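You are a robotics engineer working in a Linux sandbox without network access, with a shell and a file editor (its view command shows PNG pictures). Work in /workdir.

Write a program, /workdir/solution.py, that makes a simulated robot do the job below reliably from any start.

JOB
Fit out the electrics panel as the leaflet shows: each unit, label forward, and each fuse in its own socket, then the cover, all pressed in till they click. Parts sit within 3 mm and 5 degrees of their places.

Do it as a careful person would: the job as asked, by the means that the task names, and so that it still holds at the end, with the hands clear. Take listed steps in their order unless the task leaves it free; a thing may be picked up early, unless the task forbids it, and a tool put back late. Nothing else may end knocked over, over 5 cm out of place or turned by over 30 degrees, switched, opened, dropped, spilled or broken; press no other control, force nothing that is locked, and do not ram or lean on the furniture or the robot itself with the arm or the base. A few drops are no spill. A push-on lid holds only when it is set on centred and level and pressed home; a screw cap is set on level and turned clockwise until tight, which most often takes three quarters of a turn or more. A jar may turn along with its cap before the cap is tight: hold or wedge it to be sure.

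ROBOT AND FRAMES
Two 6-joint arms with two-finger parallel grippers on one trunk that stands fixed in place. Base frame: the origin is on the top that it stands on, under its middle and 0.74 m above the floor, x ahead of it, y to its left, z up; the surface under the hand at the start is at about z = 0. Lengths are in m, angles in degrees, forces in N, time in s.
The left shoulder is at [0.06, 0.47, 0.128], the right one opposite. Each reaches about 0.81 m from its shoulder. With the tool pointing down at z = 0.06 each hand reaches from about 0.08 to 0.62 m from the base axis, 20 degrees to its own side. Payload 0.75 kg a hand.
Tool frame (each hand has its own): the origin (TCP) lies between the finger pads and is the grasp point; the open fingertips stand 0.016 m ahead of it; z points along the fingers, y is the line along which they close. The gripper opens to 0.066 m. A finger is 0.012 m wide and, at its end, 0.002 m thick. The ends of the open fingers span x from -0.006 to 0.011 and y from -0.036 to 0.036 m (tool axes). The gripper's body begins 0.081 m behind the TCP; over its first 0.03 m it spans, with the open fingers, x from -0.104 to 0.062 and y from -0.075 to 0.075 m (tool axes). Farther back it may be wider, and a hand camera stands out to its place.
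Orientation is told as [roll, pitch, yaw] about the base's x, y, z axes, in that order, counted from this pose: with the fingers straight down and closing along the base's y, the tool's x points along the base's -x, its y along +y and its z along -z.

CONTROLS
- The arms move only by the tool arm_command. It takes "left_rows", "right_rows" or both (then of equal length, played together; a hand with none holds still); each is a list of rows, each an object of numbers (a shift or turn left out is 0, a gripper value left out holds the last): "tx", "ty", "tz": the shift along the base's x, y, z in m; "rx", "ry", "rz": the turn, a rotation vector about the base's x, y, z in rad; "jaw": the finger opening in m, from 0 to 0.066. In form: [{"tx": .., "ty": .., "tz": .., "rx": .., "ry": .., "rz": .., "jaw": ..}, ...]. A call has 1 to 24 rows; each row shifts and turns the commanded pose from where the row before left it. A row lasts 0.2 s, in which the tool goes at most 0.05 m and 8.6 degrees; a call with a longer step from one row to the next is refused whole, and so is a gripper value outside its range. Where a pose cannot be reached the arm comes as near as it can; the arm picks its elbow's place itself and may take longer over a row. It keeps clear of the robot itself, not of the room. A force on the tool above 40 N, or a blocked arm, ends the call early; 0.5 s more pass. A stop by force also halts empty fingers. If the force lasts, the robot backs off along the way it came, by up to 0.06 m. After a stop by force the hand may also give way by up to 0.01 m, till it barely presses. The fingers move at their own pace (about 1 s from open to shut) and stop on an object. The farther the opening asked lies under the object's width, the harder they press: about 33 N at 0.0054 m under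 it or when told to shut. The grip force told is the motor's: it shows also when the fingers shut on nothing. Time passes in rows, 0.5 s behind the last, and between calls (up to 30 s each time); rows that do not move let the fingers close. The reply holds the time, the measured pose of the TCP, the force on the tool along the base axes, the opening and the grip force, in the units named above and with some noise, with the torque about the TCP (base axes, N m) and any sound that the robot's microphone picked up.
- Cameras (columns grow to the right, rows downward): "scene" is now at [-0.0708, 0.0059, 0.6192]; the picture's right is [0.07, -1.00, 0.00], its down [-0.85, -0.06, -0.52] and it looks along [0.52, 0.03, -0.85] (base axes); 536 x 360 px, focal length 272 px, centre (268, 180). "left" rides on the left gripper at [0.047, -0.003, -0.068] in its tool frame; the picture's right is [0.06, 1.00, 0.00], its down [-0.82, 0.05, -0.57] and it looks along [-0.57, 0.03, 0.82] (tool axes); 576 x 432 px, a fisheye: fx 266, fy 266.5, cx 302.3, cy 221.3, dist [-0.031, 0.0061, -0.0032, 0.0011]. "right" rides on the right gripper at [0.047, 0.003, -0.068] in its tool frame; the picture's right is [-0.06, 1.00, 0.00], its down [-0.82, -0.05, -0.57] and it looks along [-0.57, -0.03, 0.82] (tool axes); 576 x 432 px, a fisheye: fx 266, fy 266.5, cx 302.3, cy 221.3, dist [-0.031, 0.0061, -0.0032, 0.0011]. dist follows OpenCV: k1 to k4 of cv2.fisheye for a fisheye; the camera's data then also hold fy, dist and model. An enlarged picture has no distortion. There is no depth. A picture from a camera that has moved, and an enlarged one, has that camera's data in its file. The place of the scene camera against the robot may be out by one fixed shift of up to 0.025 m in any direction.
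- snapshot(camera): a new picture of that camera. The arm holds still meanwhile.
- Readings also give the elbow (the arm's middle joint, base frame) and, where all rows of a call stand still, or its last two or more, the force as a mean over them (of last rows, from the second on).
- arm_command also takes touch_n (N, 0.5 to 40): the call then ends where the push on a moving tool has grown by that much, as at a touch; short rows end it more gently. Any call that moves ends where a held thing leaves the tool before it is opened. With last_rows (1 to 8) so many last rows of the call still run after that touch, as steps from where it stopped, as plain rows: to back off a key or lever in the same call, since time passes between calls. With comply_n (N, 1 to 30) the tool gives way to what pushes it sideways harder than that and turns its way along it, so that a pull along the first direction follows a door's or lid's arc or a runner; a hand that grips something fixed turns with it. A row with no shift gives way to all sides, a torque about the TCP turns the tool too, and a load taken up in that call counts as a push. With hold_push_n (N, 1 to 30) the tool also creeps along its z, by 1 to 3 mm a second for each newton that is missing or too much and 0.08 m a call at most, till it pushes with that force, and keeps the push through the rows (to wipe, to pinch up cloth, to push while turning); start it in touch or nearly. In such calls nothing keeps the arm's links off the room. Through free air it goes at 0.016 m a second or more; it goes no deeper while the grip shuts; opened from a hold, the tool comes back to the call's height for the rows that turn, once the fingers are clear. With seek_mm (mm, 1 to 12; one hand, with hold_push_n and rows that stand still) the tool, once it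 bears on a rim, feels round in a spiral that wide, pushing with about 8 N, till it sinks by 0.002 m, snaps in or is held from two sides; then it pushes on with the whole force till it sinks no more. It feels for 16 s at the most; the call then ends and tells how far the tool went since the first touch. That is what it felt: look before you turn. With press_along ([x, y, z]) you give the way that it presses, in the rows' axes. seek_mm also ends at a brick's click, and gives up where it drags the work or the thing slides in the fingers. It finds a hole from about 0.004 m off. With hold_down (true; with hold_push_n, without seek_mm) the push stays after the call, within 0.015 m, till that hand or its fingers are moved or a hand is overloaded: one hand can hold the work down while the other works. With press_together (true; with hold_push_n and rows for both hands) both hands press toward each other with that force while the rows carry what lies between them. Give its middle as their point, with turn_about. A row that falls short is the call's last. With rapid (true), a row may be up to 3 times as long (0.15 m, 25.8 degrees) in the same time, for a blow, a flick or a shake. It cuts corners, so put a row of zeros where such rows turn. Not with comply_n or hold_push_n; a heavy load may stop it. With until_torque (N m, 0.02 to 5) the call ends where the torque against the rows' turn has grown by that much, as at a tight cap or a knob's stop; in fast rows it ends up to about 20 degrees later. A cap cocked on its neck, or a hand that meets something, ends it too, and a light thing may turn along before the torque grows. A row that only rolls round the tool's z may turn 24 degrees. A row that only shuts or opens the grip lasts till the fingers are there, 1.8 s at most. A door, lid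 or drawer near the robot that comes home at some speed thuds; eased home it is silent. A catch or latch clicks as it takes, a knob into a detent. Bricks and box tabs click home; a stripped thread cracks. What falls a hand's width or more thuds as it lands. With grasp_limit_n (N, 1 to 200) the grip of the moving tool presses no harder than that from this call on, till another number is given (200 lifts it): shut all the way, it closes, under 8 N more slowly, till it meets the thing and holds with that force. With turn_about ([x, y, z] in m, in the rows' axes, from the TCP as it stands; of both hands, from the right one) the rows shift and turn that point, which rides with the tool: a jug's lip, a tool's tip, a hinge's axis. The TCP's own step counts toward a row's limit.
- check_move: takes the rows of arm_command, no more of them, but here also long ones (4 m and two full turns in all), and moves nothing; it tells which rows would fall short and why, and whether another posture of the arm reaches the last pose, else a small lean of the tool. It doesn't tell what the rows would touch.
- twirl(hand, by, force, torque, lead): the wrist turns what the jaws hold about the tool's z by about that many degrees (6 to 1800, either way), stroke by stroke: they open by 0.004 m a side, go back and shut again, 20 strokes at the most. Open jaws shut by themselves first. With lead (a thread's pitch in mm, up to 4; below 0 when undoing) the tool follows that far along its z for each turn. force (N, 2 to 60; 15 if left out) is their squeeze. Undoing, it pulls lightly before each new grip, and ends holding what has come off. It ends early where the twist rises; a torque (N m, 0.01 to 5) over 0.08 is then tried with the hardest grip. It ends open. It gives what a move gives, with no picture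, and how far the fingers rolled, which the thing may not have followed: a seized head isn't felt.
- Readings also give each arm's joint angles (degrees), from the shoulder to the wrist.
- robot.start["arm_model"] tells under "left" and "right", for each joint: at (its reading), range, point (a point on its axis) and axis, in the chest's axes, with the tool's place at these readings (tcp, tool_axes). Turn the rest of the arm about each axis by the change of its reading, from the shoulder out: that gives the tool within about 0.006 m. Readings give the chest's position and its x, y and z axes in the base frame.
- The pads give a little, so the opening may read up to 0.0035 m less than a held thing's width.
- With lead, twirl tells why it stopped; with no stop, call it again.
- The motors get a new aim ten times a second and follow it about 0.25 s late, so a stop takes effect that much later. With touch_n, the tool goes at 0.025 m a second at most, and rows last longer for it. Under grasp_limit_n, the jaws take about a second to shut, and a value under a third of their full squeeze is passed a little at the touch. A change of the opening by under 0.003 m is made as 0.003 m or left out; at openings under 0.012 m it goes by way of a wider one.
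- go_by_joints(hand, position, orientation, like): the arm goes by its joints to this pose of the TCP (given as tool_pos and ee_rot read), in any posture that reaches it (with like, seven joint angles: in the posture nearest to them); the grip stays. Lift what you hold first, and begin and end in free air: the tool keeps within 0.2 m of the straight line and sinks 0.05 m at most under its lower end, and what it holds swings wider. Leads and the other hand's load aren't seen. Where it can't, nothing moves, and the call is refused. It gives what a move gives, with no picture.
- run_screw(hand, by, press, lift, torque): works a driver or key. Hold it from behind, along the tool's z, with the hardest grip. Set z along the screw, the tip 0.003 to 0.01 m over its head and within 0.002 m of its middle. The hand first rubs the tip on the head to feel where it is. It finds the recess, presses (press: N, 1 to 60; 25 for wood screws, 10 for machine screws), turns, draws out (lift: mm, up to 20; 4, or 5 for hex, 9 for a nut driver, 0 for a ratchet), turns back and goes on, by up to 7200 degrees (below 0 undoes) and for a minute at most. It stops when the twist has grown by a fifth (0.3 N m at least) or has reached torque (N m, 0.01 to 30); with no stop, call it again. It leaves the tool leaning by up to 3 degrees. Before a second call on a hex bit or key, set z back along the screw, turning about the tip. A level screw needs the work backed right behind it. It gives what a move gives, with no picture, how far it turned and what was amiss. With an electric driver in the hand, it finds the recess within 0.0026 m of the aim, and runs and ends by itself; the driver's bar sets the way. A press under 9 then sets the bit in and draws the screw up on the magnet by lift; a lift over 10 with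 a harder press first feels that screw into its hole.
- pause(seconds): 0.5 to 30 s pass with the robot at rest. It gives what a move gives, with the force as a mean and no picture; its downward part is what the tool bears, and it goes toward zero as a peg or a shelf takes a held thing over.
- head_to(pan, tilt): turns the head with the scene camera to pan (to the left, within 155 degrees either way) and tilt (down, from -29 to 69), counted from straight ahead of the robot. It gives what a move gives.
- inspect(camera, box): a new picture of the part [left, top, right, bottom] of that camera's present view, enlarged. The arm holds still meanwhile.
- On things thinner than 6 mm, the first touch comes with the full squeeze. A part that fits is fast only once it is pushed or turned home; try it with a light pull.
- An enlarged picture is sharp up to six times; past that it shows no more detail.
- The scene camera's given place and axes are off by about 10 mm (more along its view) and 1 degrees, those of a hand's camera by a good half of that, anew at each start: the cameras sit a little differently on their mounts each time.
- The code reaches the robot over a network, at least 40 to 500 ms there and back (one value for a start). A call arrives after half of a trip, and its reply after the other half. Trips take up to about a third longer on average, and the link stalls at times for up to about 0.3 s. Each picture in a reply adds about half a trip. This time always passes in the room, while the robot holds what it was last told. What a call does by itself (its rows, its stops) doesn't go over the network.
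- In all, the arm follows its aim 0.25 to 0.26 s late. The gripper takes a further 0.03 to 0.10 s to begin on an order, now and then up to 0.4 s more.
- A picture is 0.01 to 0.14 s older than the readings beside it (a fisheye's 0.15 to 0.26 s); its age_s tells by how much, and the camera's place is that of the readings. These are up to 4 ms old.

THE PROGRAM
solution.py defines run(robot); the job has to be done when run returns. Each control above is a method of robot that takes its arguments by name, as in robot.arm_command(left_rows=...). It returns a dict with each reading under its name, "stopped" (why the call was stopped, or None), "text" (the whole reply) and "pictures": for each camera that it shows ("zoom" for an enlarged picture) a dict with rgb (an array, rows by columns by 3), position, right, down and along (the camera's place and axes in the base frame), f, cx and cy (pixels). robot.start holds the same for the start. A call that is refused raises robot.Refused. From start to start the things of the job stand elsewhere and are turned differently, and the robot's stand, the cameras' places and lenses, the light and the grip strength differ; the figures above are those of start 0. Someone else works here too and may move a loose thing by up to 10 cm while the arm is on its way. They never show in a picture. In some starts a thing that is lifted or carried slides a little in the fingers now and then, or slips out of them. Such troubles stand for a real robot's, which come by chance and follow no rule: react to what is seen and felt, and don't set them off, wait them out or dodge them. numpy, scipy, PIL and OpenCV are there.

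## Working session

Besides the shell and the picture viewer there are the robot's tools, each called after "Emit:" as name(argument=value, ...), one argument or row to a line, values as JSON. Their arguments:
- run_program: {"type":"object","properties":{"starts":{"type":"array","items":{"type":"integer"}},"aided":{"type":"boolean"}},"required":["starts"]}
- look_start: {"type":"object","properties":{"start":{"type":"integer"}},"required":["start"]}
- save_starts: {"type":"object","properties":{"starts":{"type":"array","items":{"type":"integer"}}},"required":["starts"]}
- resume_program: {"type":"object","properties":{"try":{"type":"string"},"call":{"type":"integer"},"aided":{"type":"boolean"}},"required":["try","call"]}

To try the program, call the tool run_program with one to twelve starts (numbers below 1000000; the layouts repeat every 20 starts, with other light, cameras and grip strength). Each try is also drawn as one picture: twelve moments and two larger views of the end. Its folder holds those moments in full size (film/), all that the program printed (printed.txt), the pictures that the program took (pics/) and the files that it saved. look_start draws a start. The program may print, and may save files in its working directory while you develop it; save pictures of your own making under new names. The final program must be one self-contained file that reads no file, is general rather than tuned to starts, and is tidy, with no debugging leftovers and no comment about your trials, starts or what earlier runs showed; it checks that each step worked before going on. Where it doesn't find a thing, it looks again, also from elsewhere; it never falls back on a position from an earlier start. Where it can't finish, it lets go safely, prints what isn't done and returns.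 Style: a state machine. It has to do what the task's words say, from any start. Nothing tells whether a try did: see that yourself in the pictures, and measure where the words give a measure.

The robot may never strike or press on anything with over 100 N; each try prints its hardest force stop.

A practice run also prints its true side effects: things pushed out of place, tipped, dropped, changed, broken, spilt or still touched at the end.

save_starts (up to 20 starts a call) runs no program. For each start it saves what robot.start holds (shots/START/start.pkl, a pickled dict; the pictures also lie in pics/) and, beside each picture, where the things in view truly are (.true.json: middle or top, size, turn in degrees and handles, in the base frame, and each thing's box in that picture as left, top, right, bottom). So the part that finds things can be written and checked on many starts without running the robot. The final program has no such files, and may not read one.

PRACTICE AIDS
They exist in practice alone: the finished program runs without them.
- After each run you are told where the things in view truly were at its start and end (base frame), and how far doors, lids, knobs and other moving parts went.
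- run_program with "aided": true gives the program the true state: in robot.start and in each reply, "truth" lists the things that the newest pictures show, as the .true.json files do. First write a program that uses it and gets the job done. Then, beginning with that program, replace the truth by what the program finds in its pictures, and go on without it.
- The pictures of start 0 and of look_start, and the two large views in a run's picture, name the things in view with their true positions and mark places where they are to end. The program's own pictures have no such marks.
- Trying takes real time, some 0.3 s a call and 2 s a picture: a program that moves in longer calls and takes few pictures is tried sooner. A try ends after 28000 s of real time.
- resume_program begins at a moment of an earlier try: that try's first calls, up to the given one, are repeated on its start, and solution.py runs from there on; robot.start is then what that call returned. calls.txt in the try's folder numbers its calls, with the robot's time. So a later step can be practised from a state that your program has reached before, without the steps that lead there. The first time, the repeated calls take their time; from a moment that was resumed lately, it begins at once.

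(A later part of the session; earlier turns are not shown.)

```bash
cd /workdir; ls; ls src; wc -l src/*.py; python dev/build.py tmp/solution_final.py; awk 'length>130' tmp/solution_final.py | wc -l; wc -l tmp/solution_final.py; grep -n "os\.\|open(\|environ\|pickle\|note" tmp/solution_final.py | head -20
```

```text
__pycache__
dev
mont.py
pics
runs
shots
solution.py
src
start0
tmp
a_head.py
b_shape.py
c_models.py
c_parts.py
d_vision.py
e_kinematics.py
f_robot.py
g_paths.py
h_holds.py
i_job.py
   105 src/a_head.py
   117 src/b_shape.py
    81 src/c_models.py
    71 src/c_parts.py
   716 src/d_vision.py
    75 src/e_kinematics.py
   304 src/f_robot.py
    52 src/g_paths.py
   221 src/h_holds.py
   598 src/i_job.py
  2340 total
unused def set_up; unused def choose; unused def find; unused def search; unused def pick; unused def drag; unused def inspect; unused def hand_over; unused def press; unused def put_down; unused def recover; unused def finish; 2295 lines
0
2294 tmp/solution_final.py
```

```bash
cd /workdir; sed -n 1,380p tmp/solution_final.py
```

```text
"""Fits out the electrics panel: four units, three fuses and the fuse cover.

Cameras and parts are located by fitting solid models to the edges in enlarged pictures. The world
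frame is that of the panel: origin on the table under its middle, x away from its labelled front.
"""
import collections
import copy
import enum
import functools
import itertools
import re

import cv2
import numpy as np
from scipy.optimize import least_squares
from scipy.sparse import csr_matrix
from scipy.spatial import ConvexHull
from scipy.spatial.distance import cdist
from scipy.spatial.transform import Rotation

MM = 0.001
DEG = np.pi / 180
EX, EY, EZ = np.eye(3)


# ---------------------------------------------------------------- rigid motions

def unit(v):
    v = np.asarray(v, float)
    return v / np.maximum(np.linalg.norm(v, axis=-1, keepdims=True), 1e-12)


def rot(vector):
    return cv2.Rodrigues(np.asarray(vector, float).reshape(3, 1))[0]


def rotvec(matrix):
    return Rotation.from_matrix(matrix[:3, :3]).as_rotvec()


def pose(rotation=None, place=(0, 0, 0)):
    T = np.eye(4)
    if rotation is not None:
        T[:3, :3] = rotation
    T[:3, 3] = place
    return T


def shift(x=0.0, y=0.0, z=0.0):
    return pose(None, (x, y, z))


def turn(axis, degrees):
    return pose(rot(np.asarray(axis) * degrees * DEG))


def inv(T):
    return pose(T[:3, :3].T, -T[:3, :3].T @ T[:3, 3])


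def apply(T, points):
    return np.asarray(points) @ T[:3, :3].T + T[:3, 3]


def twist(x):
    """The motion of a shift x[:3] and a turn x[3:]."""
    return pose(rot(x[3:]), x[:3])


def untwist(T):
    return np.r_[T[:3, 3], rotvec(T)]


def gap(A, B):
    """Distance (m) and angle (degrees) between two poses."""
    return np.linalg.norm(A[:3, 3] - B[:3, 3]), np.linalg.norm(rotvec(inv(A) @ B)) / DEG


def angle(a, b):
    return np.arccos(np.clip(unit(a) @ unit(b), -1, 1)) / DEG


def area(x0, x1, y0, y1):
    return [(x, y, z) for x in (x0, x1) for y in (y0, y1) for z in (0, 0.03)]


def on_table(eye, point):
    """Where the line of sight through a point meets the table."""
    return eye + (point - eye) * eye[2] / (eye[2] - point[2])


def weights(shift_mm, turn_deg):
    """Information matrix of a pose known to these tolerances (one number or one for each axis)."""
    sigma = np.r_[np.broadcast_to(shift_mm, 3) * MM, np.broadcast_to(turn_deg, 3) * DEG]
    return np.diag(sigma ** -2.0)


def adjoint(T):
    """Takes a small motion told in frame T to the same motion told in T's parent frame."""
    R, p = T[:3, :3], T[:3, 3]
    A = np.zeros((6, 6))
    A[:3, :3] = A[3:, 3:] = R
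    A[:3, 3:] = np.cross(p, R.T).T
    return A


# ---------------------------------------------------------------- solid models

class Solid:
    """A convex piece of a model: the hull of its corners (mm), in one colour."""

    def __init__(self, corners, colour, trust=1.0):
        self.corners = np.asarray(corners, float) * MM
        self.colour, self.trust = np.asarray(colour, float), trust
        hull = ConvexHull(self.corners)
        _, first, face = np.unique(np.round(hull.equations, 6) + 0.0, axis=0, return_index=True, return_inverse=True)
        self.planes = hull.equations[first]
        face = face.ravel()
        self.edges = []
        for i, around in enumerate(hull.neighbors):
            for k, j in enumerate(around):
                if i < j and face[i] != face[j]:
                    a, b = self.corners[np.delete(hull.simplices[i], k)]
                    self.edges.append(np.r_[a, b, self.planes[face[i], :3], self.planes[face[j], :3], trust])


def prism(outline, z0, z1, colour, trust=1.0):
    return Solid([(x, y, z) for x, y in outline for z in (z0, z1)], colour, trust)


def box(x0, x1, y0, y1, z0, z1, colour, trust=1.0):
    return prism(itertools.product((x0, x1), (y0, y1)), z0, z1, colour, trust)


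def rounded(x, y, half_x, half_y, radius, steps=4):
    """Outline of a rectangle with round corners, or of a circle."""
    points = []
    for quarter, (sx, sy) in enumerate(((1, 1), (-1, 1), (-1, -1), (1, -1))):
        for a in (quarter + np.linspace(0, 1, steps + 1)) * np.pi / 2:
            points.append((x + sx * (half_x - radius) + radius * np.cos(a),
                           y + sy * (half_y - radius) + radius * np.sin(a)))
    return np.unique(np.round(points, 9), axis=0)


class Shape:
    """A rigid body made of solids. Edges of solids with no trust only hide others."""

    def __init__(self, solids):
        self.solids = solids
        self.planes = np.vstack([s.planes for s in solids]).astype(np.float32)
        counts = [len(s.planes) for s in solids]
        self.first = np.cumsum([0] + counts[:-1])
        self.owner = np.repeat(np.arange(len(solids)), counts)
        self.colours = np.array([s.colour for s in solids])
        self.corners = np.vstack([s.corners for s in solids])
        self.low, self.high = self.corners.min(0), self.corners.max(0)
        self.edges = np.array([e for s in solids for e in s.edges if s.trust > 0]).reshape(-1, 13)

    def dots(self):
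        """Points along all edges, for telling how near another body is."""
        edges = np.array([e for s in self.solids for e in s.edges])
        dots = [np.linspace(e[:3], e[3:6], int(min(np.linalg.norm(e[3:6] - e[:3]) / 0.004, 30)) + 2) for e in edges]
        dots = np.vstack(dots)
        return dots[np.unique(np.round(dots / 0.001), axis=0, return_index=True)[1]]

    def cast(self, origin, rays):
        """For rays from one origin: the distance to the first hit (inf if none) and the plane hit."""
        depth, plane = np.full(len(rays), np.inf), np.zeros(len(rays), int)
        with np.errstate(divide="ignore", invalid="ignore"):
            a, b = (self.low - 1e-5 - origin) / rays, (self.high + 1e-5 - origin) / rays
            near = np.flatnonzero(np.minimum(a, b).max(1) <= np.maximum(a, b).min(1))
            if len(near) == 0:
                return depth, plane
            height = self.planes[:, :3] @ origin.astype(np.float32) + self.planes[:, 3]
            slope = self.planes[:, :3] @ rays[near].T.astype(np.float32)
            t = -height[:, None] / slope
        entering = np.where(slope < 0, t, -np.inf)
        enter = np.maximum.reduceat(entering, self.first)
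        leave = np.minimum.reduceat(np.where(slope > 0, t, np.inf), self.first)
        enter = np.where((enter <= leave) & (enter > 0), enter, np.inf)
        solid, column = enter.argmin(0), np.arange(len(near))
        depth[near] = enter[solid, column]
        plane[near] = np.where(self.owner[:, None] == solid, entering, -np.inf).argmax(0)
        return depth, plane

    def distance(self, points):
        """About how far each point lies outside the body; negative inside."""
        return np.maximum.reduceat(self.planes[:, :3] @ points.T.astype(np.float32) + self.planes[:, 3:], self.first).min(0)


def clearance(body, others, enough):
    """The gap between a (shape, pose) pair and the nearest of the others, but no more than enough."""
    gap_left = enough
    for other in others:
        M = inv(other[1]) @ body[1]
        a, b = body[0], other[0]
        centre, half = apply(M, (a.low + a.high) / 2), np.abs(M[:3, :3]) @ (a.high - a.low) / 2
        if (np.abs(centre - (b.low + b.high) / 2) > half + (b.high - b.low) / 2 + gap_left).any():
            continue
        for dots, shape in ((apply(M, a.dots), b), (apply(inv(M), b.dots), a)):
            reach = max(gap_left, 0)
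            dots = dots[((dots > shape.low - reach) & (dots < shape.high + reach)).all(1)]
            if len(dots):
                gap_left = min(gap_left, float(shape.distance(dots).min()))
    return gap_left


def trace(bodies, origin, rays):
    """Casts rays at (shape, pose) pairs. Gives the distance, body, colour and normal of each first hit."""
    depth, which = np.full(len(rays), np.inf), np.full(len(rays), -1)
    colour, normal = np.zeros((len(rays), 3)), np.zeros((len(rays), 3))
    for k, (shape, T) in enumerate(bodies):
        R = T[:3, :3]
        d, plane = shape.cast((origin - T[:3, 3]) @ R, rays @ R)
        hit = d < depth
        plane = plane[hit]
        depth[hit], which[hit] = d[hit], k
        colour[hit] = shape.colours[shape.owner[plane]]
        normal[hit] = shape.planes[plane, :3] @ R.T
    return depth, which, colour, normal


# ---------------------------------------------------------------- the things in the room (mm)

WOOD, BROWN, GREY, SLATE, NAVY = (185, 150, 105), (115, 75, 45), (130, 130, 132), (85, 85, 90), (65, 88, 120)
IVORY, BLACK, RUBBER, PAPER = (225, 220, 208), (45, 45, 47), (38, 38, 40), (215, 210, 205)
RED, BLUE, YELLOW, ORANGE = (210, 60, 55), (60, 110, 210), (230, 200, 50), (225, 120, 50)
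BOARD_TOP, DECK_TOP, SOCKET_TOP = 14, 40, 53
HERE = np.eye(4)


def collar(x, y, half_x, half_y, wall, z0, z1, colour, chamfer=0.0, slot=0.0):
    """Four walls round a hole, the front one with a slot for a key."""
    profile = [(0, z0), (0, z1), (wall, z0), (wall - chamfer, z1), (wall, z1 - chamfer)]
    sides = [((1, 1), (1, -1)), ((1, 1), (-1, 1)), ((1, -1), (-1, -1))] + ([] if slot else [((-1, 1), (-1, -1))])
    walls = [[(x + i * (half_x - d), y + j * (half_y - d), z) for d, z in profile for i, j in side] for side in sides]
    if slot:
        walls += [[(x - half_x + d, y + j * v, z) for d, z in profile for v in (slot, half_y - d)] for j in (1, -1)]
    return [Solid(corners, colour) for corners in walls]


def slab(x, y, half_x, half_y, z0, z1, colour, trust=1.0):
    return box(x - half_x, x + half_x, y - half_y, y + half_y, z0, z1, colour, trust)


def make_panel():
    solids = [prism(rounded(0, 0, 70, 112, 8), BOARD_TOP, 23.8, NAVY), prism(rounded(0, 0, 61, 104, 5), 23, DECK_TOP, SLATE, 0),
              box(60, 71, -35, 98, 22, 38, BLACK, 0), slab(-22, -36, 16.5, 42.5, DECK_TOP, 44.7, BLACK, 0.5),
              prism(rounded(-22, -36, 14, 40, 2, 2), DECK_TOP, 51.9, BLACK, 0.5)]
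    for x, y, half_x, half_y in ((30, 62, 10.5, 18.5), (30, -14, 11.5, 14.5), (30, -74, 12.5, 12.5), (-26, 68, 9, 11.5)):
        solids += collar(x, y, half_x, half_y, 3.2, DECK_TOP, SOCKET_TOP, IVORY, 1.2, 2.4)
    for y, colour in ((-10, RED), (-36, BLUE), (-62, YELLOW)):
        solids += [slab(-22, y, 10.4, 3.7, 51, 51.95, IVORY), slab(-48, y, 5.5, 9, DECK_TOP - 1, DECK_TOP + 0.1, colour)]
    return Shape(solids)


TABLE = (Shape([box(-600, 500, -750, 750, -40, 0, GREY, 0)]), HERE)
WALL = (Shape([box(385, 450, -900, 900, -40, 700, BLACK, 0)]), HERE)
BOARD = (Shape([slab(0, 0, 139.6, 299.7, 0, BOARD_TOP - 0.4, WOOD)]), HERE)
PANEL = (make_panel(), HERE)
NESTS = [(Shape(collar(*nest, 5.2, BOARD_TOP - 0.4, 26.7, BROWN)), HERE)
         for nest in ((60, 180, 16.1, 16.8), (-15, 245, 15.1, 17.1), (60, -205, 20.8, 15.1), (-25, -255, 13.8, 13.6))]
HOLDERS = [(Shape(collar(x, y, 12.8, 6.1, 5.2, BOARD_TOP - 0.4, 25.9, BROWN)), HERE)
           for x, y in ((-80, -160), (-15, 165), (-80, -205))]
STANDS = [shift(*(holder.low + holder.high)[:2] / 2, 0.0195) for holder, _ in HOLDERS]
FIXTURES = [TABLE, BOARD, PANEL] + NESTS + HOLDERS
STATION = Shape([solid for shape, _ in FIXTURES for solid in shape.solids])
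LEAFLET = Shape([Solid([(x + d, y, z) for x, z in ((0, 0), (135, 265)) for y in (-210, 210) for d in (0, 3)], PAPER)])
MAST = Solid([(x, y, z) for x, z in ((-100, 0), (22, 0), (22, 130), (-10, 340), (-100, 340)) for y in (-22, 22)], BLACK, 0)
TRUNK = [Shape([MAST, prism(rounded(0, 0, 50, 50, 50, 3), 0, 20, BLACK, 0)])] + [
    Shape([prism(rounded(60, y, 112, 112, 66, 1), 0, 20, BLACK, 0), prism(rounded(60, y, 72, 72, 72, 3), 0, 110, BLACK, 0)])
    for y in (-470, 470)]


def finger_solids(opening):
    solids = []
    for side in (1, -1):
        tip = [(x, y, 16) for x in (-1.5, 8.5) for y in (-0.1, 1.5)] + [(x, y, -35) for x in (-20.6, 18.2) for y in (5.1, 24.6)]
        root = [(x, y, z) for x0, x1, z in ((-22, 19, -32), (-29, 31, -48), (-26, 28, -62), (-25, 20, -81))
                for x in (x0, x1) for y in (4.6 if z > -40 else 1.5, 25)]
        for corners, trust in ((tip, 1), (root, 0)):
            solids.append(Solid([(x, side * (y + opening / 2), z) for x, y, z in corners], RUBBER, trust))
    return solids


@functools.cache
def fingers_at(tenths):
    return Shape(finger_solids(tenths / 10))


def fingers(opening):
    """The two fingers in the tool frame at an opening in m."""
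    return fingers_at(int(round(opening / MM * 10)))


PALM = Shape([box(-26, 26, -75, 75, -112, -81, RUBBER, 0), box(-35, 30, -38, 38, -150, -100, RUBBER, 0),
              box(20, 66, -16, 16, -95, -58, RUBBER, 0), box(-114, -58, -27, 27, -142, -92, RUBBER, 0),
              box(-75, -20, -18, 18, -148, -112, RUBBER, 0)])
# The upper arm, the two halves of the forearm and the wrist, each in the frame of the joint that it follows.
LINKS = {1: Shape([box(-25, 25, -32, 32, 130, 320, RUBBER, 0)]), 2: Shape([box(-25, 25, -32, 32, -25, 200, RUBBER, 0)]),
         3: Shape([box(-24, 24, -42, 42, 0, 118, RUBBER, 0)]), 4: Shape([box(-35, 35, -32, 32, -18, 65, RUBBER, 0)])}


ALLOY, CLEAR, STEEL, COBALT = (140, 140, 145), (140, 142, 144), (170, 170, 170), (65, 105, 190)


def bevelled(half_x, half_y, z0, z1, bevel, colour):
    return Solid([(i * (half_x - a), j * (half_y - b), z) for i in (1, -1) for j in (1, -1)
                  for a, b, c in bevel * (1 - np.eye(3)) for z in (z0 + c, z1 - c)], colour)


def plug(half_x, half_y):
    """A plug with its key rib in front."""
    corners = [(i * (half_x - d), j * (half_y - d), z) for i in (1, -1) for j in (1, -1)
               for d, z in ((1, -0.2), (0, 0.8), (0, 12.5))]
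    return [Solid(corners, IVORY), box(-half_x - 2.3, -half_x + 1, -1.5, 1.5, 1, 12.5, IVORY)]


def label(depth, half_y, z0, z1):
    return box(-depth - 0.15, -depth + 0.5, -half_y, half_y, z0, z1, PAPER)


class Part:
    """A thing to be fitted. Its frame lies in the middle of its underside, with z up and the label toward -x.

    half_size and heights give the body that the fingers may take (mm); folds is the number of turns about z
    in which that body looks the same.
    """

    def __init__(self, name, colour, solids, seat, half_size, heights, folds=2, keyed=False, travel=12):
        self.name, self.colour, self.shape, self.keyed = name, colour, Shape(solids), keyed
        self.seat, self.travel = shift(*np.array(seat) * MM), travel * MM
        self.half_size, self.heights = np.array(half_size) * MM, np.array(heights) * MM
        self.twins = [turn(EZ, 360 * k / folds) for k in range(folds)]
        self.middle = (self.shape.low + self.shape.high) / 2
        self.radius = np.linalg.norm(self.shape.corners - self.middle, axis=1).max()
        self.clear, self.round = colour == CLEAR, folds > 4
        self.stands = [] if keyed or self.clear else STANDS
        self.flip = shift(z=self.heights.sum()) @ turn(EY, 180)
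        self.label = next((solid.corners for solid in solids if tuple(solid.colour) == PAPER), None)
        self.rib = np.array([solids[-1].corners[:, 0].min() + MM, 0, 1.5 * MM]) if keyed else None


def make_parts():
    fins = [slab(0, y, 12, 1.08, 12, 52, ALLOY, 1 if abs(y) > 20 else 0.4) for y in range(-21, 22, 6)]
    can = Solid([(x, y, z) for r, z in ((15, 12), (15, 42), (13, 44)) for x, y in rounded(0, 0, r, r, r, 7)], ORANGE)
    parts = [
        Part("ignition unit", COBALT, [bevelled(12, 28, 12, 56, 1.0, COBALT), label(12, 22.3, 29, 45.2)] + plug(7.1, 15.1),
             (30, 62, 41), (12, 28), (12, 56), keyed=True),
        Part("voltage regulator", ALLOY, fins + [slab(0, 0, 8, 21, 12, 52, ALLOY), label(12, 11.1, 15.6, 25.8)] + plug(8.1, 11.1),
             (30, -14, 41), (12, 22), (12, 52), keyed=True),
        Part("starter relay", BLACK, [bevelled(14, 14, 12, 40, 1.0, BLACK), label(14, 11.1, 22, 34.2)] + plug(9.1, 9.1),
             (30, -74, 41), (14, 14), (12, 40), 4, keyed=True),
        Part("flasher relay", ORANGE, [can] + plug(5.6, 8.1), (-26, 68, 41), (15, 15), (12, 44), 12, keyed=True)]
    for name, colour, y in (("red", RED, -10), ("blue", BLUE, -36), ("yellow", YELLOW, -62)):
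        body = Solid([(x, y, z) for x, z in rounded(0, 13, 9.5, 6.5, 0.9, 3) for y in (-2.5, 2.5)], colour)
        solids = [body] + [slab(x, 0, 2.5, 0.4, 0, 7, STEEL, 0.5) for x in (-4.5, 4.5)]
        parts.append(Part(name + " fuse", colour, solids, (-22, y, 45.5), (9.5, 2.5), (6.5, 19.5), travel=6.5))
        # Seen edge on, only the short edges tell where along its length a fuse is.
        edges = parts[-1].shape.edges
        edges[np.abs(edges[:, 1] - edges[:, 4]) > 0.004, 12] = 3
    shell = [slab(0, 0, 16.5, 42.5, 0, 24, CLEAR), slab(0, 0, 14.5, 40.5, 0, 22, CLEAR, 0.7)]
    return parts + [Part("fuse cover", CLEAR, shell, (-22, -36, 45), (16.5, 42.5), (0, 24), travel=7)]


PARTS = make_parts()
# The strokes of the word FLASH on the round unit's top, in mm to the right and upward.
STROKES = (((-8.8, -1.5), (-8.8, 1.75), (-6.5, 1.75)), ((-8.8, 0.1), (-6.6, 0.1)), ((-5.3, 1.9), (-5.3, -1.4), (-3, -1.4)),
           ((-2, -1.5), (-0.55, 1.8), (0.9, -1.5)), ((-1.5, -0.4), (0.4, -0.4)),
           ((4.3, 1.2), (3.2, 1.8), (2.1, 1.1), (3.2, 0.2), (4.4, -0.6), (3.2, -1.4), (2, -0.8)),
           ((5.9, 1.9), (5.9, -1.5)), ((8.7, 1.9), (8.7, -1.5)), ((5.9, 0.2), (8.7, 0.2)))
LETTERING = np.vstack([np.linspace(a, b, 6) for stroke in STROKES for a, b in itertools.pairwise(stroke)])[:, ::-1] * (1, -1)

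# ---------------------------------------------------------------- fitting models to pictures

VIVID, GLARE = 0.6, 245


class View:
```

```bash
cd /workdir; sed -n 380,760p tmp/solution_final.py
```

```text
class View:
    """An enlarged picture. T is the camera's pose in the world, told is what the robot read for it."""

    def __init__(self, picture):
        self.rgb = picture["rgb"].astype(np.float32)
        self.f, self.centre = float(picture["f"]), np.array([picture["cx"], picture["cy"]]) - 0.5
        self.size = np.array(self.rgb.shape[1::-1])
        u, _, vt = np.linalg.svd(np.array([picture["right"], picture["down"], picture["along"]]).T)
        self.told = pose(u @ vt, picture["position"])
        self.T = self.told.copy()
        self.smooth = cv2.GaussianBlur(self.rgb, (0, 0), 0.7)
        self.maps, self.cast, self.arm, self.change = {}, np.zeros(3), None, None

    def project(self, points):
        c = apply(inv(self.T), points)
        return self.centre + self.f * c[..., :2] / np.maximum(c[..., 2:], 1e-4)

    def rays(self, pixels):
        flat = (np.asarray(pixels, float) - self.centre) / self.f
        return unit(np.concatenate([flat, np.ones(flat.shape[:-1] + (1,))], -1)) @ self.T[:3, :3].T

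    def holds(self, pixels, margin=0):
        return ((pixels >= margin) & (pixels <= self.size - 1 - margin)).all(-1)

    def sample(self, pixels):
        pixels = pixels.astype(np.float32)
        return cv2.remap(self.smooth, pixels[..., 0], pixels[..., 1], cv2.INTER_LINEAR, borderMode=cv2.BORDER_REPLICATE)

    def direction_maps(self, step):
        """For eight directions, how well an edge of that normal shows near each pixel of the picture shrunk by step."""
        if step not in self.maps:
            gx, gy = (cv2.Sobel(self.smooth, cv2.CV_32F, *d) / 8 for d in ((1, 0), (0, 1)))
            xx, yy, xy = (gx * gx).mean(2), (gy * gy).mean(2), (gx * gy).mean(2)
            size = np.hypot(xx - yy, 2 * xy) + 1e-6
            strength = size / (size + 9.0)
            maps = []
            for a in np.arange(8) * np.pi / 4:
                m = strength * np.maximum((np.cos(a) * (xx - yy) + np.sin(a) * 2 * xy) / size, 0) ** 2
                m = cv2.dilate(m.astype(np.float32), np.ones((step + 1, step + 1), np.uint8), anchor=(step // 2, step // 2))
                m = cv2.GaussianBlur(m[::step, ::step], (0, 0), 0.6)
                maps.append(m - 0.7 * cv2.GaussianBlur(m, (0, 0), 4))
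            self.maps[step] = np.array(maps)
        return self.maps[step]


def tones(rgb):
    """Colours as two logarithmic ratios and a logarithmic brightness."""
    r, g, b = np.moveaxis(np.log(np.asarray(rgb, np.float32) + 6), -1, 0)
    return np.stack([r - g, b - g, (r + g + b) / 3], -1)


def lit(colour, normal):
    """The look of a face under light from above."""
    return colour * (0.62 + 0.38 * normal[:, 2:])


class Outline:
    """Points on those edges of a body that a view should show, with the colours expected on both sides."""

    def __init__(self, view, shape, T, others, spacing, see_through=False):
        eye = view.T[:3, 3]
        e = shape.edges
        towards = apply(inv(T), eye) - (e[:, :3] + e[:, 3:6]) / 2
        front_a, front_b = (towards * e[:, 6:9]).sum(1) > 0, (towards * e[:, 9:12]).sum(1) > 0
        bend = (e[:, 6:9] * e[:, 9:12]).sum(1)
        crease = bend < 0.85
        chosen = np.flatnonzero((front_a != front_b) | (front_a & crease) | (see_through & crease))
        a, b = e[chosen, :3], e[chosen, 3:6]
        length = np.linalg.norm(view.project(apply(T, a)) - view.project(apply(T, b)), axis=1)
        dither = (np.arange(len(a)) * 0.618) % 1
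        count = np.minimum(length / spacing + dither, 1500 / spacing).astype(int)
        row = np.repeat(np.arange(len(a)), count)
        part = (np.arange(len(row)) - np.repeat(np.cumsum(count) - count, count) + 0.5) / count[row]
        local = a[row] + part[:, None] * (b - a)[row]
        points = apply(T, local)
        pixels = view.project(points)
        keep = view.holds(pixels, 3) & ((points - eye) @ view.T[:3, 2] > 0.02)
        row, local, points, pixels = row[keep], local[keep], points[keep], pixels[keep]
        tangent = unit(view.project(apply(T, local + 1e-4 * unit(b - a)[row])) - pixels)
        normal = tangent[:, ::-1] * (1, -1)
        n = len(row)
        rays = view.rays(np.vstack([pixels - 0.25 * normal, pixels + 0.25 * normal]))
        depth, which, colour, facing = trace(([] if see_through else [(shape, T)]) + list(others), eye, rays)
        distance = np.linalg.norm(points - eye, axis=1)
        depth += 0.0004 + np.minimum(0.6 * np.tile(distance, 2) / view.f / (np.abs((facing * rays).sum(1)) + 1e-6), 0.004)
        keep = np.minimum(depth[:n], depth[n:]) > distance
        look = lit(colour, facing)
        if see_through:
            look[:] = 0
        else:
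            keep &= (np.abs(colour[:n] - colour[n:]).max(1) > 1) | ((facing[:n] * facing[n:]).sum(1) < 0.85)
        self.local, self.pixels, self.normal = local[keep], pixels[keep], normal[keep]
        self.edge = chosen[row[keep]]
        self.trust = (e[:, 12] * np.where(front_a & front_b & (bend > 0.6), 0.3, 1))[self.edge]
        self.sides = np.stack([look[:n], look[n:]], 1)[keep]
        self.known = ((which[:n] >= 0) & (which[n:] >= 0))[keep]
        self.view = view

    def measure(self, reach, width=1.5):
        """Looks along each normal for the four likeliest edges: their offsets (px) and how well they fit."""
        steps = np.arange(-reach - 2, reach + 3)
        line = self.pixels[:, None] + steps[:, None] * self.normal[:, None]
        tangent = self.normal[:, None, ::-1] * (1, -1)
        profile = sum(self.view.sample(line + k * tangent) for k in (-width, 0, width)) / 3
        slope = profile[:, 2:] - profile[:, :-2]
        expected = self.sides[:, 1] - self.sides[:, 0]
        contrast = np.linalg.norm(expected, axis=1)
        size = np.linalg.norm(slope, axis=2) + 1e-6
        agree = (slope * unit(expected)[:, None]).sum(2) / size
        sure = (np.clip((contrast - 25) / 50, 0, 1) * self.known)[:, None]
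        level = (4.0 + 0.09 * contrast * self.known)[:, None]
        left, mid, right = size[:, :-2], size[:, 1:-1], size[:, 2:]
        fits = mid ** 2 / (mid ** 2 + level ** 2) * (1 - sure + sure * np.clip(0.3 + agree[:, 1:-1], 0, 1))
        fits *= (mid >= left) & (mid > right)
        hues = tones(self.sides)[..., :2]
        for side, shown in enumerate((profile[:, :-4], profile[:, 4:])):
            vivid = np.flatnonzero((hues[:, side] ** 2).sum(1) > VIVID)
            hue = hues[vivid, side, None]
            fits[vivid] *= np.clip(2 * (tones(shown[vivid])[..., :2] * hue).sum(2) / (hue ** 2).sum(2), 0.1, 1)
        offset = steps[2:-2] + 0.5 * (left - right) / np.minimum(left - 2 * mid + right, -1e-6)
        best = np.argsort(-fits * np.exp(-0.5 * (steps[2:-2] / reach) ** 2), axis=1)[:, :4]
        self.fits = np.take_along_axis(fits, best, 1)
        self.offsets = np.where(self.fits > 0, np.take_along_axis(offset, best, 1), 0)

    def residuals(self, T, blur):
        """Distance to the edge that each point most likely belongs to, and the weight of that match."""
        moved = ((self.view.project(apply(T, self.local)) - self.pixels) * self.normal).sum(1)
        error = self.offsets - moved[:, None]
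        likely = self.fits * np.exp(-0.5 * (error / blur) ** 2)
        total = likely.sum(1)
        return (likely * error).sum(1) / (total + 1e-9), self.trust * total / (total + 0.2), likely.max(1)

    def jacobian(self, T):
        """Motion (px) of each point along its normal for small motions of the body in its own frame."""
        M = inv(self.view.T) @ T
        c = apply(M, self.local)
        g = np.c_[self.normal, -(self.normal * c[:, :2]).sum(1) / c[:, 2]] * (self.view.f / c[:, 2:]) @ M[:3, :3]
        return np.c_[g, np.cross(self.local, g)]


class Fit:
    """A fitted pose, the share of its edges that were found and the information that they gave."""

    def __init__(self, T, score=0.0, count=0, info=None):
        self.T, self.score, self.count = T, score, count
        self.info = np.zeros((6, 6)) if info is None else info


def fit_pose(views, shape, T, others=(), prior=None, reaches=(8, 3), spacing=4.0, see_through=False):
    """Moves a body till its edges lie on those in the views. prior is (pose, information in the body's frame)."""
    centre, stiffness = prior or (T, weights(20, 20))
    result = Fit(T)
    for reach in reaches:
        outlines = [Outline(v, shape, T, others, spacing, see_through) for v in views]
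        outlines = [o for o in outlines if len(o.pixels) >= 6]
        if not outlines:
            return Fit(T)
        for o in outlines:
            o.measure(reach, 4.0 if see_through else 1.5)
        for blur in np.geomspace(max(reach / 2, 1.0), max(reach / 6, 0.9), 6):
            info, pull, found = np.zeros((6, 6)), np.zeros(6), []
            for o in outlines:
                error, weight, match = o.residuals(T, blur)
                weight = weight / (blur ** 2 * max(1.0, weight.sum() / 60))
                J = o.jacobian(T)
                info += J.T @ (J * weight[:, None])
                pull += J.T @ (error * weight)
                found.append((match @ o.trust, o.trust.sum()))
            T = T @ twist(np.linalg.solve(info + stiffness, pull + stiffness @ untwist(inv(T) @ centre)))
        matched, count = np.sum(found, 0)
        result = Fit(T, matched / count, count, info)
    return result


def slide(view, outline, reach, step):
    """Slides an outline over the picture. Gives the map of how well it matches, with no shift at its middle."""
    maps = view.direction_maps(step)
    r = int(np.ceil(reach / step))
    maps = np.pad(maps, ((0, 0), (r + 1, r + 1), (r + 1, r + 1)))
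    windows = np.lib.stride_tricks.sliding_window_view(maps, (2 * r + 1, 2 * r + 1), (1, 2))
    direction = np.round(np.arctan2(outline.normal[:, 1], outline.normal[:, 0]) / (np.pi / 8)).astype(int) % 8
    u, v = (np.round(outline.pixels / step).astype(int) + 1).T
    return np.tensordot(outline.trust / outline.trust.sum(), windows[direction, v, u], 1)


def best_shifts(scores, step, count):
    """The highest peaks of a map made by slide, as (score, shift in px)."""
    scores = scores.astype(np.float32)
    v, u = np.nonzero(scores >= cv2.dilate(scores, np.ones((5, 5), np.uint8)))
    order = np.argsort(-scores[v, u])[:count]
    return [(scores[v[k], u[k]], (np.array([u[k], v[k]]) - len(scores) // 2) * step) for k in order]


def swing(view, pixel, offset):
    """The turn of the world about the camera that takes what shows at a pixel to pixel + offset."""
    a, b = view.rays([pixel, pixel + offset])
    R, eye = rot(np.cross(a, b)), view.T[:3, 3]
    return pose(R, eye - R @ eye)


def place_camera(views, others, known, reaches):
    """Fits the pose that these views share to the station. known is the information on it, in the camera's frame."""
    T = views[0].T
    A = adjoint(inv(T))
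    fit = fit_pose(views, STATION, HERE, others, (HERE, A.T @ known @ A), reaches, 5.0)
    A = adjoint(T)
    return Fit(inv(fit.T) @ T, fit.score, fit.count, A.T @ fit.info @ A)


def locate(view, others):
    """Like place_camera, for a view whose pose may be out by centimetres and several degrees."""
    guess, candidates, fits = view.T, [], []
    for roll, move in itertools.product((-6, -2, 2, 6), [(0, 0, 0), *itertools.product((-0.016, 0.016), repeat=3)]):
        view.T = guess @ shift(*move) @ turn(EZ, roll)
        outline = Outline(view, STATION, HERE, others, 6)
        if len(outline.pixels) > 20:
            candidates += [(score, inv(swing(view, outline.pixels.mean(0), offset)) @ view.T)
                           for score, offset in best_shifts(slide(view, outline, 84, 4), 4, 2)]
    for _, view.T in sorted(candidates, key=lambda c: -c[0])[:12]:
        fits.append(place_camera([view], others, weights(20, 8), (20, 14, 9, 5, 3)))
        if fits[-1].score > 0.62:
            break
    view.T = guess
    return max(fits, key=lambda fit: fit.score, default=Fit(guess))


# ---------------------------------------------------------------- finding loose parts

PATCH, CELL, SPAN, SLACK, NORMALS = 250, 5, 16, 8, 12
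PINNED = 0.0001  # A fuse is too small for its size in a picture to tell its distance, which is kept to this tolerance.


def balance(view, others):
    """Sets how a view's tones differ from the models', judged by the board and the table that it shows."""
    pixels = np.mgrid[0.03:1:0.047, 0.03:1:0.047].reshape(2, -1).T * view.size
    _, which, colour, normal = trace([TABLE, BOARD] + list(others), view.T[:3, 3], view.rays(pixels))
    ground = ((which == 0) | (which == 1)) & (normal[:, 2] > 0.9)
    if ground.sum() > 30:
        view.cast = np.median(tones(view.sample(pixels[None, ground])[0]) - tones(colour[ground]), 0)


def likeness(seen, colour):
    """How likely these tones are on a surface of that colour."""
    want = tones(colour)
    error = (seen - want).astype(np.float32)
    spread = 0.09 + 0.13 * np.hypot(*want[:2])
    along = error[..., :2] @ unit(want[:2]).astype(np.float32)
    hue = (error[..., :2] ** 2).sum(-1) - 0.6 * along ** 2 * (spread > 0.12)
    shade = (error[..., 2] + 0.15) / np.where(error[..., 2] > -0.15, 0.35, 0.45)
    return np.exp(-0.5 * (hue / spread ** 2 + shade ** 2))


def pixel_grid(view, step=1):
    return np.mgrid[:view.size[1]:step, :view.size[0]:step][::-1].transpose(1, 2, 0)


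def body_map(view, bodies):
    """Which of the bodies each pixel should show (-1 for none), and in what colour."""
    rays = view.rays(pixel_grid(view, 3) + 1)
    maps = trace(bodies, view.T[:3, 3], rays.reshape(-1, 3))[1:3]
    return [m.reshape(rays.shape[:2] + m.shape[1:]).repeat(3, 0).repeat(3, 1)[:view.size[1], :view.size[0]] for m in maps]


def colour_maps(part, view, known):
    """The chances that each pixel shows the part's body, and its plug or label. known starts with the fixtures."""
    which, colour = body_map(view, known)
    if part.clear:
        # Seen through the clear cover, the table is less red and the wood less yellow. Other things merely look changed.
        rgb = cv2.GaussianBlur(view.rgb, (0, 0), 2)
        red, blue, _ = np.moveaxis(tones(rgb), -1, 0)
        tint = np.full(red.shape, 0.2, np.float32)
        if view.change:
            tint = np.clip(view.change.sample(view.change.project(view.T[:3, 3] + view.rays(pixel_grid(view)))) / 0.1 - 0.5, 0, 1)
        for ground, hue, drop in ((0, red, 0.022), (1, red - blue, 0.17)):
            where = cv2.erode((which == ground).astype(np.uint8), np.ones((9, 9), np.uint8)) > 0
            if where.any():
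                tint[where] = np.clip((np.percentile(hue[where], 60) - hue[where]) / drop - 0.2, 0, 1)
        tint *= np.clip((GLARE - rgb.max(2)) / 20, 0, 1)
        return tint, tint * 0
    seen = tones(view.smooth) - view.cast
    body, ivory = likeness(seen, part.colour), likeness(seen, IVORY)
    total = body + ivory + likeness(seen, WOOD) + likeness(seen, GREY) + 0.3 * likeness(seen, BROWN) + 0.03
    body *= 1 - cv2.dilate((np.abs(colour - part.colour).max(2) < 25).astype(np.uint8) * (which > 1), np.ones((5, 5), np.uint8))
    return (body / total).astype(np.float32), (ivory / total).astype(np.float32)


def facing(view, point, scale):
    """A square part of a view, redrawn as by a camera that looks straight at a point, at a scale in m a pixel."""
    eye = view.T[:3, 3]
    along = unit(point - eye)
    right = unit(np.cross(view.T[:3, 1], along))
    f, middle = np.linalg.norm(point - eye) / scale, PATCH / 2
    patch = View(dict(rgb=np.zeros((PATCH, PATCH, 3)), f=f, cx=middle, cy=middle, position=eye, right=right,
                      down=np.cross(along, right), along=along))
    pixels = view.project(eye + patch.rays(pixel_grid(patch))).astype(np.float32)
    blurred = cv2.GaussianBlur(view.rgb, (0, 0), max(0.45 * view.f / f, 0.3))
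    patch.rgb = cv2.remap(blurred, pixels[..., 0], pixels[..., 1], cv2.INTER_LINEAR, borderMode=cv2.BORDER_REPLICATE)
    patch.smooth, patch.cast, patch.change = cv2.GaussianBlur(patch.rgb, (0, 0), 0.6), view.cast, view.change
    return patch


def normal_bins(normals):
    return np.round(np.arctan2(normals[..., 1], normals[..., 0]) / np.pi * NORMALS).astype(int) % NORMALS


def edge_maps(view, level, length):
    """For each of a fan of normals, how surely a straight edge shows at each pixel."""
    v, u = np.mgrid[-2 * length:2 * length + 1, -2 * length:2 * length + 1]
    sizes = []
    for a in np.arange(NORMALS) * np.pi / NORMALS:
        across, along = u * np.cos(a) + v * np.sin(a), v * np.cos(a) - u * np.sin(a)
        sharp, soft = (across * np.exp(-0.5 * ((across / width) ** 2 + (along / length) ** 2)) for width in (0.9, 2.5))
        kernel = sharp / (sharp * across).sum() - soft / (soft * across).sum()
        sizes.append((cv2.filter2D(view.rgb, -1, kernel) ** 2).mean(2))
    sizes = np.array(sizes)
    around = np.array([cv2.dilate(sizes.max(0), np.ones((5, 5), np.uint8))])
    return sizes / (sizes + level ** 2) * (sizes / (around + 1e-6)) ** 2


def blank_known(maps, view, bodies):
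    """Wipes the edges of known bodies from edge maps."""
    known = np.zeros(maps.shape, np.uint8)
    for k, body in enumerate(bodies):
        outline = Outline(view, *body, bodies[:k] + bodies[k + 1:], 2)
        u, v = np.round(outline.pixels).astype(int).T
        for spread in (-1, 0, 1):
            known[(normal_bins(outline.normal) + spread) % NORMALS, v, u] = 1
    return maps * (1 - np.array([cv2.dilate(m, np.ones((7, 7), np.uint8)) for m in known]))


@functools.lru_cache(maxsize=3)
def templates(part, distance):
    """A part as seen from all round: its poses in the camera's frame, and the weight that each gives to each clue."""
    scale, side = part.radius / (SPAN - 1) / CELL, 2 * SPAN + 1
    camera = View(dict(rgb=np.zeros((PATCH, PATCH, 3)), f=distance / scale, cx=PATCH / 2, cy=PATCH / 2,
                       position=np.zeros(3), right=EX, down=EY, along=EZ))
    grid = np.mgrid[-SPAN:SPAN + 1, -SPAN:SPAN + 1][::-1].reshape(2, -1).T
    rolls = np.arange(36) * 10 * DEG
    poses, columns, values = [], [], []
    for k in range(360):
        tilt, heading = np.arccos(1 - (2 * k + 1) / 360), k * 2.39996 % (2 * np.pi)
        if heading > np.pi and not part.keyed:
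            continue
        T = shift(z=distance) @ spin(1, tilt) @ spin(2, heading) @ shift(*-part.middle)
        outline = Outline(camera, part.shape, T, (), 6, part.clear)
        _, hit, colour, _ = trace([(part.shape, T)], np.zeros(3), camera.rays(camera.centre + grid * CELL))
        inside = (hit == 0).reshape(side, side).astype(np.uint8)
        rim = (cv2.dilate(inside, np.ones((5, 5), np.uint8)) > cv2.dilate(inside, np.ones((3, 3), np.uint8))).ravel()
        body = (hit == 0) & (colour == part.colour).all(1)
        pale = (hit == 0) & ~body
        even = grid.sum(1) % 2 == 0
        areas = [(body & even, NORMALS, 0.5), (rim & even, NORMALS, -0.5), (pale, NORMALS + 1, 0.3 * min(pale.sum() / 25, 1)),
                 (rim & ~even, NORMALS + 1, -0.3)]
        spots = np.vstack([(outline.pixels - camera.centre) / CELL] + [grid[mask] for mask, _, _ in areas])
        weight = np.concatenate([outline.trust / outline.trust.sum()]
                                + [np.full(m.sum(), w / max(m.sum(), 1)) for m, _, w in areas])
        plain = np.concatenate([np.full(m.sum(), channel) for m, channel, _ in areas])
        for R in spin(2, rolls):
            u, v = np.clip(np.round(spots @ R[:2, :2].T).astype(int) + SPAN, 0, side - 1).T
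            columns.append(((np.r_[normal_bins(outline.normal @ R[:2, :2].T), plain] * side + v) * side + u).astype(np.int16))
            values.append(weight)
            poses.append(R @ T)
    matrix = csr_matrix((np.concatenate(values, dtype=np.float32), np.concatenate(columns), np.cumsum([0, *map(len, values)])),
                        (len(poses), (NORMALS + 2) * side * side))
    return np.array(poses), matrix


def alike(part, A, B, distance, degrees, strict=False):
    """Whether two poses of a part differ by less than that. Its look-alike turns count only if strict."""
    twins = part.twins[:1] if strict else part.twins
    return (np.linalg.norm(apply(A, part.middle) - apply(B, part.middle)) < distance
            and max(np.trace((A @ twin)[:3, :3].T @ B[:3, :3]) for twin in twins) > 1 + 2 * np.cos(degrees * DEG))


def patch_for(part, view, point, known):
    """The part of a view round a point at the scale of a part's templates, with its colour maps."""
    patch = facing(view, point, part.radius / (SPAN - 1) / CELL)
    patch.colours = colour_maps(part, patch, known)
    return patch
```

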